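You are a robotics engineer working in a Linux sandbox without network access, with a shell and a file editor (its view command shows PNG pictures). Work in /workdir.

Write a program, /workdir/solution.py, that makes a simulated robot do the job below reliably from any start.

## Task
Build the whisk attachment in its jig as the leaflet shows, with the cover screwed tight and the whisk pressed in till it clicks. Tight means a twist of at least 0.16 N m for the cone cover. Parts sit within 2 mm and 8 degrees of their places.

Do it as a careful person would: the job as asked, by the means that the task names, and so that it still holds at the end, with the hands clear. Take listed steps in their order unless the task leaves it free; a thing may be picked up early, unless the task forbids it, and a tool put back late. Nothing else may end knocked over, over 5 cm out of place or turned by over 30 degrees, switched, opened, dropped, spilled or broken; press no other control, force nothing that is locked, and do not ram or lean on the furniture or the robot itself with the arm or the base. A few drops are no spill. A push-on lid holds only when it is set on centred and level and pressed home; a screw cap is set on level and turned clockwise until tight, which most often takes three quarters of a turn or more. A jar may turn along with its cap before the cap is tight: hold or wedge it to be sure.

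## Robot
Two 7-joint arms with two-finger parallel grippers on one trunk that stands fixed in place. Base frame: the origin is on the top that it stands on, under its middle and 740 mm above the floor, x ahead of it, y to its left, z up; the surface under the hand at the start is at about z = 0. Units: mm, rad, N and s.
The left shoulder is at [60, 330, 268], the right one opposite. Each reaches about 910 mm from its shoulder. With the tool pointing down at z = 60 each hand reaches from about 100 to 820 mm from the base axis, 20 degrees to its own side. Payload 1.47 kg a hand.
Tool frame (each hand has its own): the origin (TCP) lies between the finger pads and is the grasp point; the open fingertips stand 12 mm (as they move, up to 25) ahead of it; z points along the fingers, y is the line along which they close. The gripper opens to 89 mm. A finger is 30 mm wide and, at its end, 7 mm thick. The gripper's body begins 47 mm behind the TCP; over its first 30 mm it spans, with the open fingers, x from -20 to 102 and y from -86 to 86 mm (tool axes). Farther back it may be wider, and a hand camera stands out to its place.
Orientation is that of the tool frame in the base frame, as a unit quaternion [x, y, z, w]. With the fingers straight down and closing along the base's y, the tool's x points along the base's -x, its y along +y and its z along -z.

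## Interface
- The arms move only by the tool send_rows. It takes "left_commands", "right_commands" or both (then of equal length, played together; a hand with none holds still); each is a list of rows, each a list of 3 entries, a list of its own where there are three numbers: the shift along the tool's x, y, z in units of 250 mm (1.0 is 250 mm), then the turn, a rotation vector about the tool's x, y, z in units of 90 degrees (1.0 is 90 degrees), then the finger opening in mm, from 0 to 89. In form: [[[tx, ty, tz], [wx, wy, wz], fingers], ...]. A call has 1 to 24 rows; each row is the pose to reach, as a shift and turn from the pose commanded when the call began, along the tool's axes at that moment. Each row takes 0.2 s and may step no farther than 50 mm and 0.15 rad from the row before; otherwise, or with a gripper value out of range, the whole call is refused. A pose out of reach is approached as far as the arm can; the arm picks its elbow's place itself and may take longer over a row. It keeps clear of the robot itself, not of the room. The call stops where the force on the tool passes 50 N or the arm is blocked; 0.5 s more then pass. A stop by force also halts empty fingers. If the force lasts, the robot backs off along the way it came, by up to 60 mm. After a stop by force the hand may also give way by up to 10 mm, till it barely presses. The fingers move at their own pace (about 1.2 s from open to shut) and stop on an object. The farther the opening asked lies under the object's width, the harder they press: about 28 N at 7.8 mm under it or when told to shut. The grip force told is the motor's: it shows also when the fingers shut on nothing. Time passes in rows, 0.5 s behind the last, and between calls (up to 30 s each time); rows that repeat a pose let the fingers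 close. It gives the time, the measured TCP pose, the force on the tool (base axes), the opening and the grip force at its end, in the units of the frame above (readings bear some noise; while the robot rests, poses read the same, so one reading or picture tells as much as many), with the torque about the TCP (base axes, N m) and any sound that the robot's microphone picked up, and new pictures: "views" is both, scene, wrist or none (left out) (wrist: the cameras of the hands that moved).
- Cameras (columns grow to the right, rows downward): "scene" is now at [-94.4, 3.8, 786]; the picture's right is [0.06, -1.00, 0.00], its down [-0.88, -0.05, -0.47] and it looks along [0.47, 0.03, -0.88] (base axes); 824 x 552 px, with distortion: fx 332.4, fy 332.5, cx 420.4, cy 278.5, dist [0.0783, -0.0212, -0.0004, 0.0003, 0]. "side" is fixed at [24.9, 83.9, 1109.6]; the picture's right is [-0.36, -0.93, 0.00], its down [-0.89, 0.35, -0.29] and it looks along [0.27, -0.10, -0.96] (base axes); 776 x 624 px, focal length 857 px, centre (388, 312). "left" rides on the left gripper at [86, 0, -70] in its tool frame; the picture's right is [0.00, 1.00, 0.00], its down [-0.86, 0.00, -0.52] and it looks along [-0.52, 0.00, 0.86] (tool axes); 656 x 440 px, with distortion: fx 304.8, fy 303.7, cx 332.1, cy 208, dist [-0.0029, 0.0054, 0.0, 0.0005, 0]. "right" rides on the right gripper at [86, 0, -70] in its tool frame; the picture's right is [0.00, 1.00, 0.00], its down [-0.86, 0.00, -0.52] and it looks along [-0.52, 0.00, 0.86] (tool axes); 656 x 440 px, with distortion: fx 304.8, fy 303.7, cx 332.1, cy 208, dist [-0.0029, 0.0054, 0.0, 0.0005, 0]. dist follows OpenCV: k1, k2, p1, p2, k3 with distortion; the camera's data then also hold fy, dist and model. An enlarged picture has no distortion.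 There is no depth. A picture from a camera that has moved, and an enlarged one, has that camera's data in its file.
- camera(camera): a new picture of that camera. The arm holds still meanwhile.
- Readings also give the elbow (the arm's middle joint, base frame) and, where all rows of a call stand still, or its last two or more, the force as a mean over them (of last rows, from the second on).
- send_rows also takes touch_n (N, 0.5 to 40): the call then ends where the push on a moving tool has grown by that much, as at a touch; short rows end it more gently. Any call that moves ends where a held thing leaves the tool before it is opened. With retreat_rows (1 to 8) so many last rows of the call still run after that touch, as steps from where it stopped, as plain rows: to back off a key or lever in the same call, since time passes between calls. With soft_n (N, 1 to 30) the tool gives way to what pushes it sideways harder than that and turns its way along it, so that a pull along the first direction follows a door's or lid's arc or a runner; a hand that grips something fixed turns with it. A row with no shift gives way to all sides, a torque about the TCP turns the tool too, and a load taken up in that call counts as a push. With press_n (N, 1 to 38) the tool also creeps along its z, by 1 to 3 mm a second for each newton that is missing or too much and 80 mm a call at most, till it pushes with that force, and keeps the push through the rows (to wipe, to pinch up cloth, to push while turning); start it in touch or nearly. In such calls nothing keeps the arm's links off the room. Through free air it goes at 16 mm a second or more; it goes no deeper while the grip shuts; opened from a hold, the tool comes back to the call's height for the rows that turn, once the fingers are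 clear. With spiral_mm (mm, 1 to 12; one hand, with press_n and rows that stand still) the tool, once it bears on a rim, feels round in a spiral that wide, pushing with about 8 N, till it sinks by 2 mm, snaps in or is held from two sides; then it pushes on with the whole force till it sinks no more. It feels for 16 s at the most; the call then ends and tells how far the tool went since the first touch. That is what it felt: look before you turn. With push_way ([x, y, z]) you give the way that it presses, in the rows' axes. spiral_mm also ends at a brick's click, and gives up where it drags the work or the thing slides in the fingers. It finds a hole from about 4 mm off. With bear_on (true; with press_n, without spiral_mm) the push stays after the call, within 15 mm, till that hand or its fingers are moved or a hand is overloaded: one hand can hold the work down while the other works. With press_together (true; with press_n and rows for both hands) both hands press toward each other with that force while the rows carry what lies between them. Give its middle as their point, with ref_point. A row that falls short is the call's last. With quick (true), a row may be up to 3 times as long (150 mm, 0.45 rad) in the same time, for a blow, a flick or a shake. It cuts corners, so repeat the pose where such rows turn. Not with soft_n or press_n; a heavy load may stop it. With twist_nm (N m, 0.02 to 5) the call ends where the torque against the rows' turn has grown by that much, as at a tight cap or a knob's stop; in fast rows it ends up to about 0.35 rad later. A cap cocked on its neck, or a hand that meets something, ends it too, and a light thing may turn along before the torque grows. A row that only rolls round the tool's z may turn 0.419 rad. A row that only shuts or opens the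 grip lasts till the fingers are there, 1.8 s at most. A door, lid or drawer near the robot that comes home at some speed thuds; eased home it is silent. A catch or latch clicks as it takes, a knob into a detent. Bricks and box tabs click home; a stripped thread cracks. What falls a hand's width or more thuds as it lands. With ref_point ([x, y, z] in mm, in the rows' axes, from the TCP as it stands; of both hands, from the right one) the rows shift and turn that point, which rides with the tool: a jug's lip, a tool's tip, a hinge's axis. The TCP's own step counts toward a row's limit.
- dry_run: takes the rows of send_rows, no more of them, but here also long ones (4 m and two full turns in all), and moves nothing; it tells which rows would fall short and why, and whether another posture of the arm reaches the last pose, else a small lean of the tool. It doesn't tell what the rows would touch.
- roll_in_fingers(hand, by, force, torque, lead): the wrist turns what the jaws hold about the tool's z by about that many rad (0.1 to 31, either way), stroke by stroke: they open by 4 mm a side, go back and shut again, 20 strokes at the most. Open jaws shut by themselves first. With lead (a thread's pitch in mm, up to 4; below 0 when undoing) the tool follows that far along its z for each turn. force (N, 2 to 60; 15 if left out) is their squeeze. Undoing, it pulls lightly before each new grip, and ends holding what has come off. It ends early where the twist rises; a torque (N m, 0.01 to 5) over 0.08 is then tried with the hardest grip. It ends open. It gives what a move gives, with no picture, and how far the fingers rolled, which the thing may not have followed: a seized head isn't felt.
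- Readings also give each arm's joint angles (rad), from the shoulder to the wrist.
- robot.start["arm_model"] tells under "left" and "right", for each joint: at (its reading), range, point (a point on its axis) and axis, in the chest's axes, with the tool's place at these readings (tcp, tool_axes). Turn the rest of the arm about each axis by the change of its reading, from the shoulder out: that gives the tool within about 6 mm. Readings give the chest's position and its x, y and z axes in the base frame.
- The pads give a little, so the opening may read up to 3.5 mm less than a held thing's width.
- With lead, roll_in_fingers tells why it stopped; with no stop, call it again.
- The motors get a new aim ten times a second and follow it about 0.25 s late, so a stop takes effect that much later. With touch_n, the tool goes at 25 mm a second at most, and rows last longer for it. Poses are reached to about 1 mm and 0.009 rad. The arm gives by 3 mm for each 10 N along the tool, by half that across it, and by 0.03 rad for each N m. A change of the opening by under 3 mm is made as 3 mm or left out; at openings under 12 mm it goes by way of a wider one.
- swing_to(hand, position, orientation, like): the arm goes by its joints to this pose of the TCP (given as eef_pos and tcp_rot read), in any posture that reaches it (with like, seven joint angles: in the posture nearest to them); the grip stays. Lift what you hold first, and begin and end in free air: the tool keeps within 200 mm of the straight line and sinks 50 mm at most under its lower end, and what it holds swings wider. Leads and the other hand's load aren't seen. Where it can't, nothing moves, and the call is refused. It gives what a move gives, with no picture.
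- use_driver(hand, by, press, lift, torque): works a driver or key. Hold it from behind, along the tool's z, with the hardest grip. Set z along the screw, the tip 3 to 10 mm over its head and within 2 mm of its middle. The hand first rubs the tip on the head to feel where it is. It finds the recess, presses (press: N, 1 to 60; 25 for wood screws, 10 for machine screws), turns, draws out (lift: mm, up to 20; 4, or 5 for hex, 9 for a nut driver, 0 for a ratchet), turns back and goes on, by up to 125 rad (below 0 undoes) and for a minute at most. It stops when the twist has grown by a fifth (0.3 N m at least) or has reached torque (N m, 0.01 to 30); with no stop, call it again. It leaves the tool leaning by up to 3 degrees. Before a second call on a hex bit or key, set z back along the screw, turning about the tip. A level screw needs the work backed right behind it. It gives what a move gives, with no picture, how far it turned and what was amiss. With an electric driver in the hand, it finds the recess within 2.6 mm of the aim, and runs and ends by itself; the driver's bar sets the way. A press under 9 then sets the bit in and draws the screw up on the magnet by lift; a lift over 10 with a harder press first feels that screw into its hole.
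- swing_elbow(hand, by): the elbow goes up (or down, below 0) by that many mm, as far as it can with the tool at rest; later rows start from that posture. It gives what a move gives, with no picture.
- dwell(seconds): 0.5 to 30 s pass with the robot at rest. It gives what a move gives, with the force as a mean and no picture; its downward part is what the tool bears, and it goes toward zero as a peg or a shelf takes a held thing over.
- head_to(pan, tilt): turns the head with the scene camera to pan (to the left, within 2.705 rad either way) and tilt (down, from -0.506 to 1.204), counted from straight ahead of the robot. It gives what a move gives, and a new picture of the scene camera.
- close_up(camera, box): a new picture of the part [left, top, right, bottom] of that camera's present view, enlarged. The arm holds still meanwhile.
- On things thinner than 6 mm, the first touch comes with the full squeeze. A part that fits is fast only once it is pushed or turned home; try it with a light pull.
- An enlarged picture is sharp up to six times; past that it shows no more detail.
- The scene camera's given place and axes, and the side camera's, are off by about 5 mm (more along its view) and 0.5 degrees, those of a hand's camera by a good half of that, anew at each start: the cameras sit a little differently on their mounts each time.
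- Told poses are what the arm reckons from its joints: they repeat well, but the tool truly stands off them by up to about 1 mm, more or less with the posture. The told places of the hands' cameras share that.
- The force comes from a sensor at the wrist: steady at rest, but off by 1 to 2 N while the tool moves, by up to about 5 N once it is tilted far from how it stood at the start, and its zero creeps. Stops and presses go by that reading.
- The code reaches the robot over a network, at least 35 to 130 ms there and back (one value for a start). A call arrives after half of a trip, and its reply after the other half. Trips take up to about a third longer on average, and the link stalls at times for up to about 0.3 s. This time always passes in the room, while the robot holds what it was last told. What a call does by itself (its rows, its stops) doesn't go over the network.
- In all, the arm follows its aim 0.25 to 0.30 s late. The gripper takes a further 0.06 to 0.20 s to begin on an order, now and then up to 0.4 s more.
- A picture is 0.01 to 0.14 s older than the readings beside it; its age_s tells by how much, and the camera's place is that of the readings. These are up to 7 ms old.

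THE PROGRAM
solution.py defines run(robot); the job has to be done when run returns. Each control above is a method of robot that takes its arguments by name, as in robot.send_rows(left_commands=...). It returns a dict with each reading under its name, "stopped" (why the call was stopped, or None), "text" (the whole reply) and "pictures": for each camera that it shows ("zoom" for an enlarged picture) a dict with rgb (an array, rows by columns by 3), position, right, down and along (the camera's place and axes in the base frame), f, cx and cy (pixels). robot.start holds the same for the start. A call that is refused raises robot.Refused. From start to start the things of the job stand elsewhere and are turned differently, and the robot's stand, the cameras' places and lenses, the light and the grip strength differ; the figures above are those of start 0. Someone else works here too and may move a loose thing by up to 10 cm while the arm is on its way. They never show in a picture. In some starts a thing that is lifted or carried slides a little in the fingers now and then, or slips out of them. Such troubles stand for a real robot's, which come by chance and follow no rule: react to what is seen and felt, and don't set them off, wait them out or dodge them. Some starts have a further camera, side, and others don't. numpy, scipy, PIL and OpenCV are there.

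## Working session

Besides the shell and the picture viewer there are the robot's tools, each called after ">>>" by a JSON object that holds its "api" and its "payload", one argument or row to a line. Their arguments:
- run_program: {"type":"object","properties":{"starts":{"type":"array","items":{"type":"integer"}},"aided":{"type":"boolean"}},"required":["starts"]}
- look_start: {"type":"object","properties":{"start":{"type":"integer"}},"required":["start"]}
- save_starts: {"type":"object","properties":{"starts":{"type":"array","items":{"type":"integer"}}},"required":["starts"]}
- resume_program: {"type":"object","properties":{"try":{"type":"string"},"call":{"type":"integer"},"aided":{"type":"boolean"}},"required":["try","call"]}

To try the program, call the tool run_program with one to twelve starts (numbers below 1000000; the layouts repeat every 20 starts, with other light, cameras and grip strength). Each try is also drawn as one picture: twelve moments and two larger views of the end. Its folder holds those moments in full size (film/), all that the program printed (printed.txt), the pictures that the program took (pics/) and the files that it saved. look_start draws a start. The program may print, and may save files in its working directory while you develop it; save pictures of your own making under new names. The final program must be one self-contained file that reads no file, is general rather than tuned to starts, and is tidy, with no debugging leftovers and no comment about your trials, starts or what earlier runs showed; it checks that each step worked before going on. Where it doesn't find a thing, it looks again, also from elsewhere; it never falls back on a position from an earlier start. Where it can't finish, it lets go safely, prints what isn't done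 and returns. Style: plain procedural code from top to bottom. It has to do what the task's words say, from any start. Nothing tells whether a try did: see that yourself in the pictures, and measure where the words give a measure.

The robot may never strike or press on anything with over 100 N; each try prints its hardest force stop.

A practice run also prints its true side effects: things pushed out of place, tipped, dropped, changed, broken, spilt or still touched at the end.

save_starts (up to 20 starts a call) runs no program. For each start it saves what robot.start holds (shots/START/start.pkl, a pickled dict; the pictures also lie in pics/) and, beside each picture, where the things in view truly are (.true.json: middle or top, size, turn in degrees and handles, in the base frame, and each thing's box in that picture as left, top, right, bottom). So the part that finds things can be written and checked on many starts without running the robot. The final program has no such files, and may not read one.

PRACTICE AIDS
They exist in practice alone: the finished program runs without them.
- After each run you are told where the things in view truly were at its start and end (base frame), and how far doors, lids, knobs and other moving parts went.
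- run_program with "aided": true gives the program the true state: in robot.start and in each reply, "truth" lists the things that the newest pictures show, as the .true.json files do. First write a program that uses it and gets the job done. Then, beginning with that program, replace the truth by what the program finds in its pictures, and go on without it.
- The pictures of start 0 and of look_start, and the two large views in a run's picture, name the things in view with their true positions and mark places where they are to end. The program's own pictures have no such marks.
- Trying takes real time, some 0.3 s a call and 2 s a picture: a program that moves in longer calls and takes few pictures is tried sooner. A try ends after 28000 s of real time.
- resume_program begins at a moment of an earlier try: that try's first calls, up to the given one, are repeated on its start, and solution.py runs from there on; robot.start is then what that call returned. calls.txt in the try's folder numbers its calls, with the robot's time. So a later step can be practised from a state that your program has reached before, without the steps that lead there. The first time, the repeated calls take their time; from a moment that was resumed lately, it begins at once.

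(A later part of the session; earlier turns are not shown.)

>>> {"api": "run_program", "payload": {
  "starts": [268,269,270,271,272,275,278,281]
}}

```text
start 268: the program ran to its end; ended at 2380 s after 645 calls; force stops 0; side effects: none; picture: runs/058_start268/film.png
truly, at the start (base frame, mm): gearbox cup middle [119.0, 112.0, 12.0], turned 118.0 degrees; wide bush middle [255.0, 61.0, 4.0], turned 73.0 degrees; sun pinion middle [468.0, 93.0, 15.0], turned -116.0 degrees; planet carrier middle [252.0, 401.0, 11.0], turned 81.0 degrees; planet gear middle [365.0, -53.0, 5.0], turned 168.0 degrees; planet gear middle [425.0, -59.0, 5.0], turned 98.0 degrees; planet gear middle [235.0, -5.0, 5.0], turned 91.0 degrees; ring gear middle [219.0, 231.0, 9.0], turned 88.0 degrees; output spindle middle [359.0, -157.0, 20.0], turned 48.0 degrees; spacer middle [448.0, -256.0, 4.0], turned -22.0 degrees; spindle bearing middle [302.0, -108.0, 4.0], turned 28.0 degrees; cone cover middle [448.0, 335.0, 26.0], turned 33.0 degrees; splash seal middle [237.0, 168.0, 4.0], turned 34.0 degrees; balloon whisk middle [490.0, -271.0, 16.0], turned 71.0 degrees; whisk holder middle [450.0, -150.0, 8.0], turned -90.0 degrees; leaflet middle [625.0, 123.0, 133.0], turned -90.0 degrees
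truly, at the end (base frame, mm): gearbox cup middle [380.0, 50.0, 20.0], turned 90.0 degrees; wide bush middle [380.0, 51.0, 28.0], turned 76.0 degrees; sun pinion middle [380.0, 51.0, 32.0], turned -131.0 degrees; planet carrier middle [381.0, 51.0, 40.0], turned 79.0 degrees; planet gear middle [389.0, 61.0, 42.0], turned -163.0 degrees; planet gear middle [367.0, 54.0, 42.0], turned 145.0 degrees; planet gear middle [385.0, 38.0, 42.0], turned 107.0 degrees; ring gear middle [380.0, 51.0, 38.0], turned 39.0 degrees; output spindle middle [380.0, 52.0, 67.0], turned 79.0 degrees; spacer middle [381.0, 52.0, 59.0], turned -7.0 degrees; spindle bearing middle [381.0, 52.0, 67.0], turned 32.0 degrees; cone cover middle [479.0, 191.0, 25.0], turned -177.0 degrees; splash seal middle [237.0, 168.0, 4.0], turned 34.0 degrees; balloon whisk middle [352.0, -205.0, 15.0], turned 7.0 degrees; whisk holder middle [450.0, -150.0, 8.0], turned -90.0 degrees
Looking again: the cup slipped out of the fingers
Looking again: the cup slid in the fingers
Looking again: the sun pinion slipped out of the fingers
Looking again: the sun pinion slipped out of the fingers
Looking again: the sun pinion isn't where it was seen
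Looking again: the cover slipped out of the fingers
Looking again: the cover isn't where it was seen
Looking again: the cover isn't where it was seen
GAVE UP

start 269: the program ran to its end; ended at 846 s after 464 calls; force stops 0; side effects: none; picture: runs/058_start269/film.png
truly, at the start (base frame, mm): gearbox cup middle [155.0, 119.0, 12.0], turned -63.0 degrees; wide bush middle [174.0, 20.0, 4.0], turned -74.0 degrees; sun pinion middle [303.0, -72.0, 15.0], turned -90.0 degrees; planet carrier middle [358.0, -32.0, 11.0], turned -136.0 degrees; planet gear middle [542.0, -292.0, 5.0], turned 134.0 degrees; planet gear middle [504.0, -175.0, 5.0], turned 159.0 degrees; planet gear middle [510.0, -124.0, 5.0], turned -125.0 degrees; ring gear middle [178.0, -139.0, 9.0], turned 148.0 degrees; output spindle middle [385.0, -269.0, 20.0], turned -55.0 degrees; spacer middle [253.0, -159.0, 4.0], turned -21.0 degrees; spindle bearing middle [490.0, -259.0, 4.0], turned 12.0 degrees; cone cover middle [242.0, -24.0, 26.0], turned 12.0 degrees; splash seal middle [334.0, -202.0, 4.0], turned 31.0 degrees; balloon whisk middle [400.0, -467.0, 16.0], turned 25.0 degrees; leaflet middle [523.0, 69.0, 133.0], turned -46.0 degrees; whisk holder middle [601.0, -247.0, 8.0], turned -45.0 degrees
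truly, at the end (base frame, mm): gearbox cup middle [410.0, -156.0, 20.0], turned -46.0 degrees; wide bush middle [410.0, -156.0, 28.0], turned 126.0 degrees; sun pinion middle [411.0, -156.0, 32.0], turned -103.0 degrees; planet carrier middle [411.0, -156.0, 40.0], turned -91.0 degrees; planet gear middle [404.0, -167.0, 42.0], turned 128.0 degrees; planet gear middle [404.0, -145.0, 42.0], turned 154.0 degrees; planet gear middle [424.0, -156.0, 42.0], turned -116.0 degrees; ring gear middle [411.0, -156.0, 38.0], turned 142.0 degrees; output spindle middle [411.0, -156.0, 67.0], turned -92.0 degrees; spacer middle [411.0, -156.0, 59.0], turned -27.0 degrees; spindle bearing middle [411.0, -156.0, 67.0], turned 3.0 degrees; cone cover middle [410.0, -156.0, 50.0], turned 23.0 degrees; splash seal middle [411.0, -156.0, 80.0], turned -52.0 degrees; balloon whisk middle [411.0, -156.0, 154.0], turned -112.0 degrees
Looking again: the bush slipped out of the fingers
Looking again: the carrier slipped out of the fingers
Looking again: the seal isn't where it was seen
Looking again: the seal isn't to be seen in the fingers
Looking again: the seal isn't to be seen in the fingers
Done: the cover is tight and the whisk has clicked in.

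start 270: the program ran to its end; ended at 2176 s after 570 calls; force stops 0; side effects: none; picture: runs/058_start270/film.png
truly, at the start (base frame, mm): gearbox cup middle [399.0, 214.0, 12.0], turned -34.0 degrees; wide bush middle [442.0, 142.0, 4.0], turned 47.0 degrees; sun pinion middle [273.0, -71.0, 15.0], turned 57.0 degrees; planet carrier middle [207.0, -86.0, 11.0], turned 55.0 degrees; planet gear middle [384.0, -241.0, 5.0], turned -5.0 degrees; planet gear middle [332.0, 108.0, 5.0], turned -155.0 degrees; planet gear middle [481.0, 52.0, 5.0], turned -88.0 degrees; ring gear middle [169.0, -3.0, 9.0], turned -115.0 degrees; output spindle middle [213.0, 217.0, 20.0], turned 97.0 degrees; spacer middle [229.0, 107.0, 4.0], turned 29.0 degrees; spindle bearing middle [359.0, -331.0, 4.0], turned 94.0 degrees; cone cover middle [294.0, 189.0, 26.0], turned 48.0 degrees; splash seal middle [351.0, 355.0, 4.0], turned 8.0 degrees; balloon whisk middle [399.0, -85.0, 15.0], turned -103.0 degrees; leaflet middle [615.0, 9.0, 133.0], turned -90.0 degrees; whisk holder middle [450.0, -200.0, 8.0], turned -90.0 degrees
truly, at the end (base frame, mm): gearbox cup middle [380.0, 0.0, 20.0], turned -89.0 degrees; wide bush middle [380.0, 1.0, 28.0], turned 111.0 degrees; sun pinion middle [381.0, 1.0, 32.0], turned 51.0 degrees; planet carrier middle [381.0, 1.0, 40.0], turned -4.0 degrees; planet gear middle [369.0, -5.0, 42.0], turned -25.0 degrees; planet gear middle [392.0, -6.0, 42.0], turned 172.0 degrees; planet gear middle [382.0, 14.0, 42.0], turned -84.0 degrees; ring gear middle [381.0, 1.0, 38.0], turned -111.0 degrees; output spindle middle [381.0, 1.0, 67.0], turned -4.0 degrees; spacer middle [381.0, 1.0, 59.0], turned 18.0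 degrees; spindle bearing middle [381.0, 2.0, 67.0], turned 102.0 degrees; cone cover middle [432.0, 80.0, 25.0], turned 84.0 degrees; splash seal middle [351.0, 355.0, 4.0], turned 8.0 degrees; balloon whisk middle [272.0, -75.0, 15.0], turned 34.0 degrees; whisk holder middle [450.0, -200.0, 8.0], turned -90.0 degrees
Looking again: the bush slipped out of the fingers
Looking again: the carrier slipped out of the fingers
Looking again: the cover slipped out of the fingers
Looking again: the cover isn't where it was seen
Looking again: the cover isn't where it was seen
GAVE UP

start 271: the program ran to its end; ended at 741 s after 395 calls; force stops 0; side effects: none; picture: runs/058_start271/film.png
truly, at the start (base frame, mm): gearbox cup middle [273.0, 295.0, 12.0], turned -11.0 degrees; wide bush middle [374.0, 271.0, 4.0], turned -61.0 degrees; sun pinion middle [119.0, -210.0, 15.0], turned 61.0 degrees; planet carrier middle [316.0, 75.0, 11.0], turned 154.0 degrees; planet gear middle [460.0, -35.0, 5.0], turned 164.0 degrees; planet gear middle [231.0, -87.0, 5.0], turned -111.0 degrees; planet gear middle [480.0, -76.0, 5.0], turned 100.0 degrees; ring gear middle [269.0, -12.0, 9.0], turned 99.0 degrees; output spindle middle [353.0, -191.0, 20.0], turned -15.0 degrees; spacer middle [405.0, -144.0, 4.0], turned 74.0 degrees; spindle bearing middle [454.0, -152.0, 4.0], turned 176.0 degrees; cone cover middle [483.0, 291.0, 26.0], turned -123.0 degrees; splash seal middle [345.0, 130.0, 4.0], turned -150.0 degrees; balloon whisk middle [223.0, -182.0, 16.0], turned -158.0 degrees; leaflet middle [631.0, -42.0, 133.0], turned -91.0 degrees; whisk holder middle [450.0, -250.0, 8.0], turned -90.0 degrees
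truly, at the end (base frame, mm): gearbox cup middle [380.0, -50.0, 20.0], turned 89.0 degrees; wide bush middle [380.0, -50.0, 28.0], turned -106.0 degrees; sun pinion middle [380.0, -50.0, 32.0], turned 85.0 degrees; planet carrier middle [380.0, -50.0, 40.0], turned 117.0 degrees; planet gear middle [381.0, -36.0, 42.0], turned 167.0 degrees; planet gear middle [368.0, -56.0, 42.0], turned -92.0 degrees; planet gear middle [391.0, -57.0, 42.0], turned 147.0 degrees; ring gear middle [380.0, -49.0, 38.0], turned 100.0 degrees; output spindle middle [380.0, -49.0, 67.0], turned -4.0 degrees; spacer middle [380.0, -50.0, 59.0], turned 44.0 degrees; spindle bearing middle [380.0, -49.0, 67.0], turned -136.0 degrees; cone cover middle [380.0, -50.0, 50.0], turned -123.0 degrees; splash seal middle [380.0, -49.0, 80.0], turned -139.0 degrees; balloon whisk middle [380.0, -49.0, 154.0], turned 87.0 degrees; whisk holder middle [450.0, -250.0, 8.0], turned -90.0 degrees
Looking again: the bush slipped out of the fingers
Looking again: the carrier slipped out of the fingers
Looking again: the spindle slipped out of the fingers
Done: the cover is tight and the whisk has clicked in.

start 272: the program ran to its end; ended at 1160 s after 491 calls; force stops 0; side effects: none; picture: runs/058_start272/film.png
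truly, at the start (base frame, mm): gearbox cup middle [290.0, 112.0, 12.0], turned -129.0 degrees; wide bush middle [273.0, 13.0, 4.0], turned -151.0 degrees; sun pinion middle [510.0, -397.0, 15.0], turned -166.0 degrees; planet carrier middle [221.0, -61.0, 11.0], turned 153.0 degrees; planet gear middle [411.0, -258.0, 5.0], turned -155.0 degrees; planet gear middle [191.0, -284.0, 5.0], turned 169.0 degrees; planet gear middle [289.0, -328.0, 5.0], turned 124.0 degrees; ring gear middle [127.0, 82.0, 9.0], turned 70.0 degrees; output spindle middle [501.0, -182.0, 20.0], turned 6.0 degrees; spacer middle [457.0, -6.0, 4.0], turned 16.0 degrees; spindle bearing middle [301.0, -102.0, 4.0], turned -113.0 degrees; cone cover middle [363.0, -317.0, 26.0], turned -172.0 degrees; splash seal middle [387.0, -41.0, 4.0], turned 16.0 degrees; balloon whisk middle [282.0, -184.0, 17.0], turned 153.0 degrees; leaflet middle [633.0, -43.0, 133.0], turned -90.0 degrees; whisk holder middle [450.0, -350.0, 8.0], turned -90.0 degrees
truly, at the end (base frame, mm): gearbox cup middle [380.0, -150.0, 20.0], turned 89.0 degrees; wide bush middle [380.0, -149.0, 28.0], turned -144.0 degrees; sun pinion middle [380.0, -149.0, 32.0], turned 176.0 degrees; planet carrier middle [380.0, -149.0, 40.0], turned 154.0 degrees; planet gear middle [394.0, -148.0, 42.0], turned -133.0 degrees; planet gear middle [375.0, -161.0, 42.0], turned -53.0 degrees; planet gear middle [373.0, -138.0, 42.0], turned 154.0 degrees; ring gear middle [381.0, -149.0, 38.0], turned 104.0 degrees; output spindle middle [380.0, -149.0, 67.0], turned 34.0 degrees; spacer middle [381.0, -149.0, 59.0], turned 23.0 degrees; spindle bearing middle [380.0, -150.0, 67.0], turned -149.0 degrees; cone cover middle [380.0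, -150.0, 50.0], turned -174.0 degrees; splash seal middle [381.0, -150.0, 80.0], turned 37.0 degrees; balloon whisk middle [380.0, -149.0, 154.0], turned 83.0 degrees; whisk holder middle [450.0, -350.0, 8.0], turned -90.0 degrees
Looking again: the cup slipped out of the fingers
Looking again: the cup isn't where it was seen
The cup is found again.
Looking again: the sun pinion slipped out of the fingers
Looking again: the seal isn't where it was seen
Looking again: the seal isn't to be seen in the fingers
Done: the cover is tight and the whisk has clicked in.

start 275: the program ran to its end; ended at 736 s after 398 calls; force stops 0; side effects: none; picture: runs/058_start275/film.png
truly, at the start (base frame, mm): gearbox cup middle [351.0, 101.0, 12.0], turned 154.0 degrees; wide bush middle [145.0, 89.0, 4.0], turned -46.0 degrees; sun pinion middle [271.0, -239.0, 15.0], turned 42.0 degrees; planet carrier middle [200.0, 250.0, 11.0], turned 133.0 degrees; planet gear middle [301.0, -139.0, 5.0], turned 143.0 degrees; planet gear middle [471.0, -60.0, 5.0], turned -102.0 degrees; planet gear middle [346.0, -167.0, 5.0], turned 151.0 degrees; ring gear middle [222.0, -60.0, 9.0], turned 168.0 degrees; output spindle middle [379.0, -334.0, 20.0], turned 60.0 degrees; spacer middle [277.0, 17.0, 4.0], turned -161.0 degrees; spindle bearing middle [263.0, -353.0, 4.0], turned -143.0 degrees; cone cover middle [336.0, 288.0, 26.0], turned -143.0 degrees; splash seal middle [331.0, 206.0, 4.0], turned -157.0 degrees; balloon whisk middle [480.0, -424.0, 15.0], turned 44.0 degrees; leaflet middle [623.0, -76.0, 133.0], turned -87.0 degrees; whisk holder middle [450.0, -250.0, 8.0], turned -90.0 degrees
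truly, at the end (base frame, mm): gearbox cup middle [380.0, -50.0, 20.0], turned 89.0 degrees; wide bush middle [380.0, -50.0, 28.0], turned -46.0 degrees; sun pinion middle [380.0, -50.0, 32.0], turned 40.0 degrees; planet carrier middle [381.0, -50.0, 40.0], turned 71.0 degrees; planet gear middle [368.0, -46.0, 42.0], turned 105.0 degrees; planet gear middle [391.0, -42.0, 42.0], turned -80.0 degrees; planet gear middle [383.0, -63.0, 42.0], turned 160.0 degrees; ring gear middle [380.0, -50.0, 38.0], turned 160.0 degrees; output spindle middle [381.0, -50.0, 67.0], turned 70.0 degrees; spacer middle [381.0, -50.0, 59.0], turned -156.0 degrees; spindle bearing middle [381.0, -50.0, 67.0], turned -156.0 degrees; cone cover middle [380.0, -50.0, 50.0], turned -140.0 degrees; splash seal middle [381.0, -50.0, 80.0], turned -170.0 degrees; balloon whisk middle [381.0, -50.0, 154.0], turned -96.0 degrees; whisk holder middle [450.0, -250.0, 8.0], turned -90.0 degrees
Looking again: the cup slipped out of the fingers
Looking again: the bush slipped out of the fingers
Looking again: the seal isn't to be seen in the fingers
Done: the cover is tight and the whisk has clicked in.

start 278: the program ran to its end; ended at 557 s after 230 calls; force stops 0; side effects: none; picture: runs/058_start278/film.png
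truly, at the start (base frame, mm): gearbox cup middle [436.0, 118.0, 12.0], turned -160.0 degrees; wide bush middle [340.0, -185.0, 4.0], turned 43.0 degrees; sun pinion middle [456.0, -92.0, 15.0], turned -46.0 degrees; planet carrier middle [346.0, 117.0, 11.0], turned 64.0 degrees; planet gear middle [201.0, 77.0, 5.0], turned -55.0 degrees; planet gear middle [265.0, 22.0, 5.0], turned 112.0 degrees; planet gear middle [376.0, -123.0, 5.0], turned 91.0 degrees; ring gear middle [320.0, 397.0, 9.0], turned 143.0 degrees; output spindle middle [276.0, -100.0, 20.0], turned 86.0 degrees; spacer middle [230.0, -47.0, 4.0], turned -106.0 degrees; spindle bearing middle [490.0, -10.0, 4.0], turned -85.0 degrees; cone cover middle [298.0, 235.0, 26.0], turned -150.0 degrees; splash seal middle [282.0, 61.0, 4.0], turned 25.0 degrees; balloon whisk middle [265.0, -365.0, 15.0], turned -106.0 degrees; whisk holder middle [450.0, -200.0, 8.0], turned -90.0 degrees; leaflet middle [628.0, 17.0, 133.0], turned -89.0 degrees
truly, at the end (base frame, mm): gearbox cup middle [380.0, 0.0, 20.0], turned -90.0 degrees; wide bush middle [380.0, 0.0, 28.0], turned 45.0 degrees; sun pinion middle [380.0, 0.0, 32.0], turned -53.0 degrees; planet carrier middle [380.0, 0.0, 40.0], turned 15.0 degrees; planet gear middle [201.0, 77.0, 5.0], turned -55.0 degrees; planet gear middle [342.0, 29.0, 13.0], turned 114.0 degrees; planet gear middle [376.0, -123.0, 5.0], turned 91.0 degrees; ring gear middle [320.0, 397.0, 9.0], turned 143.0 degrees; output spindle middle [276.0, -100.0, 20.0], turned 86.0 degrees; spacer middle [230.0, -47.0, 4.0], turned -106.0 degrees; spindle bearing middle [490.0, -10.0, 4.0], turned -85.0 degrees; cone cover middle [298.0, 235.0, 26.0], turned -150.0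 degrees; splash seal middle [282.0, 61.0, 4.0], turned 25.0 degrees; balloon whisk middle [265.0, -365.0, 15.0], turned -106.0 degrees; whisk holder middle [450.0, -200.0, 8.0], turned -90.0 degrees; leaflet middle [628.0, 17.0, 133.0], turned -89.0 degrees
Looking again: the cup slipped out of the fingers
Looking again: the carrier isn't where it was seen
Looking again: the planet slipped out of the fingers
Looking again: the fingers didn't get down to the planet
Looking again: the fingers didn't get down to the planet
Looking again: the fingers didn't get down to the planet
GAVE UP

start 281: the program ran to its end; ended at 986 s after 462 calls; force stops 0; side effects: none; picture: runs/058_start281/film.png
truly, at the start (base frame, mm): gearbox cup middle [362.0, 392.0, 12.0], turned 92.0 degrees; wide bush middle [269.0, 265.0, 4.0], turned 97.0 degrees; sun pinion middle [277.0, -167.0, 15.0], turned -82.0 degrees; planet carrier middle [450.0, 150.0, 11.0], turned 101.0 degrees; planet gear middle [277.0, 204.0, 5.0], turned -96.0 degrees; planet gear middle [286.0, 149.0, 5.0], turned -78.0 degrees; planet gear middle [327.0, 172.0, 5.0], turned -171.0 degrees; ring gear middle [474.0, 73.0, 9.0], turned 127.0 degrees; output spindle middle [146.0, 172.0, 20.0], turned 132.0 degrees; spacer middle [292.0, -28.0, 4.0], turned 6.0 degrees; spindle bearing middle [287.0, 52.0, 4.0], turned -168.0 degrees; cone cover middle [341.0, 226.0, 26.0], turned 2.0 degrees; splash seal middle [185.0, -17.0, 4.0], turned -27.0 degrees; balloon whisk middle [459.0, -19.0, 15.0], turned 106.0 degrees; leaflet middle [624.0, 70.0, 133.0], turned -90.0 degrees; whisk holder middle [450.0, -150.0, 8.0], turned -90.0 degrees
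truly, at the end (base frame, mm): gearbox cup middle [380.0, 50.0, 20.0], turned 89.0 degrees; wide bush middle [380.0, 50.0, 28.0], turned 90.0 degrees; sun pinion middle [380.0, 50.0, 32.0], turned -92.0 degrees; planet carrier middle [380.0, 50.0, 40.0], turned -39.0 degrees; planet gear middle [385.0, 38.0, 42.0], turned -70.0 degrees; planet gear middle [367.0, 52.0, 42.0], turned -69.0 degrees; planet gear middle [389.0, 60.0, 42.0], turned 100.0 degrees; ring gear middle [380.0, 50.0, 38.0], turned -178.0 degrees; output spindle middle [381.0, 50.0, 67.0], turned 81.0 degrees; spacer middle [381.0, 50.0, 59.0], turned -5.0 degrees; spindle bearing middle [380.0, 50.0, 67.0], turned -178.0 degrees; cone cover middle [380.0, 50.0, 50.0], turned 9.0 degrees; splash seal middle [381.0, 50.0, 80.0], turned -35.0 degrees; balloon whisk middle [381.0, 50.0, 154.0], turned 92.0 degrees
Looking again: the cup slipped out of the fingers
Looking again: the cup doesn't go in
Looking again: the carrier slipped out of the fingers
Looking again: the ring gear slipped out of the fingers
Done: the cover is tight and the whisk has clicked in.
```

```bash
cd /workdir; ls runs | tail -15; for s in 268 270 278; do echo == $s; grep -n -E "TROUBLE|DROPPED|GAVE|NOTED|nowhere" runs/058_start$s/log.txt | cut -c1-220 | tail -20; done
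```

```text
056_start262
056_start263
056_start264
056_start265
056_start266
056_start267
057_start263
058_start268
058_start269
058_start270
058_start271
058_start272
058_start275
058_start278
058_start281
== 268
552:[408] TROUBLE the cover isn't where it was seen
561:[420] NOTED 28s whisk 511 -198 T83; seal 238 169 MISSING ['cover']
1572:[453] NOTED 8s  MISSING ['cover']
1577:[464] NOTED 13s  MISSING ['cover']
1581:[474] NOTED 15s  MISSING ['cover']
1584:[483] NOTED 15s  MISSING ['cover']
1587:[492] NOTED 4s  MISSING ['cover']
1590:[501] NOTED 4s  MISSING ['cover']
1593:[510] NOTED 15s  MISSING ['cover']
1596:[519] NOTED 12s  MISSING ['cover']
1622:[545] NOTED 25s whisk 384 -274 T83; seal 238 169 MISSING ['cover']
2630:[577] NOTED 9s  MISSING ['cover']
2635:[588] NOTED 11s  MISSING ['cover']
2640:[599] NOTED 16s  MISSING ['cover']
2644:[609] NOTED 13s  MISSING ['cover']
2647:[618] NOTED 4s  MISSING ['cover']
2650:[627] NOTED 8s  MISSING ['cover']
2653:[636] NOTED 16s  MISSING ['cover']
2656:[645] NOTED 11s  MISSING ['cover']
2657:[645] TROUBLE the cover is nowhere to be seen
== 270
456:[333] TROUBLE the cover isn't where it was seen
466:[346] NOTED 45s whisk 322 -90 T83; seal 353 357 MISSING ['cover']
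1483:[379] NOTED 10s  MISSING ['cover']
1488:[390] NOTED 13s  MISSING ['cover']
1493:[401] NOTED 19s  MISSING ['cover']
1497:[411] NOTED 23s  MISSING ['cover']
1500:[420] NOTED 4s  MISSING ['cover']
1503:[429] NOTED 5s  MISSING ['cover']
1506:[438] NOTED 12s  MISSING ['cover']
1509:[447] NOTED 11s  MISSING ['cover']
1534:[472] NOTED 41s whisk 333 -123 T83; seal 353 357 MISSING ['cover']
2548:[504] NOTED 14s  MISSING ['cover']
2553:[515] NOTED 8s  MISSING ['cover']
2557:[525] NOTED 18s  MISSING ['cover']
2560:[534] NOTED 24s  MISSING ['cover']
2563:[543] NOTED 6s  MISSING ['cover']
2566:[552] NOTED 6s  MISSING ['cover']
2569:[561] NOTED 11s  MISSING ['cover']
2572:[570] NOTED 12s  MISSING ['cover']
2573:[570] TROUBLE the cover is nowhere to be seen
== 278
35:[30] NOTED 16s whisk 327 -415 T83; cup 438 120; spindle 274 -103; carrier 346 119; cover 296 239; bearing 492 -11; spacer 227 -48; planet 376 -126; planet 263 22; planet 198 78; seal 281 62; bush 340 -190; ring gear 3
49:[42] DROPPED cup row 0 of 6 [380.1, -0.6, 65.5] w 0.0 None
51:[42] TROUBLE the cup slipped out of the fingers
60:[54] NOTED 47s whisk 328 -415 T83; carrier 346 119; spindle 274 -103; cover 296 239; bearing 492 -11; spacer 227 -48; planet 376 -126; planet 263 22; planet 198 78; seal 281 62; bush 340 -189; ring gear 319 404; sun p
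168:[120] TROUBLE the carrier isn't where it was seen
177:[132] NOTED 11s whisk 328 -415 T83; carrier 277 101; spindle 274 -103; cover 296 239; bearing 492 -11; spacer 228 -48; planet 376 -126; planet 263 22; planet 198 78; seal 281 62; ring gear 319 404 MISSING []
209:[158] DROPPED planet row 3 of 9 [390.5, 45.0, 94.3] w 0.0 None
211:[158] TROUBLE the planet slipped out of the fingers
220:[170] NOTED 29s whisk 328 -415 T83; spindle 274 -103; cover 296 239; bearing 492 -11; spacer 227 -48; planet 376 -126; planet 198 78; seal 281 62; ring gear 319 404; planet 346 30 MISSING []
227:[175] TROUBLE the fingers didn't get down to the planet
237:[188] NOTED 26s whisk 328 -415 T83; spindle 274 -103; cover 296 239; bearing 492 -11; planet 376 -126; spacer 227 -48; planet 198 78; seal 281 62; ring gear 319 404; planet 346 30 MISSING []
243:[192] TROUBLE the fingers didn't get down to the planet
253:[205] NOTED 30s whisk 327 -415 T83; spindle 274 -103; cover 296 239; bearing 492 -11; planet 376 -126; spacer 228 -48; planet 198 78; seal 281 62; ring gear 319 404; planet 346 30 MISSING []
261:[211] TROUBLE the fingers didn't get down to the planet
271:[224] NOTED 26s whisk 327 -415 T83; spindle 274 -103; cover 296 239; bearing 492 -11; spacer 228 -48; planet 376 -126; planet 198 78; seal 281 62; ring gear 319 404; planet 346 30 MISSING []
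279:[230] TROUBLE the fingers didn't get down to the planet
```

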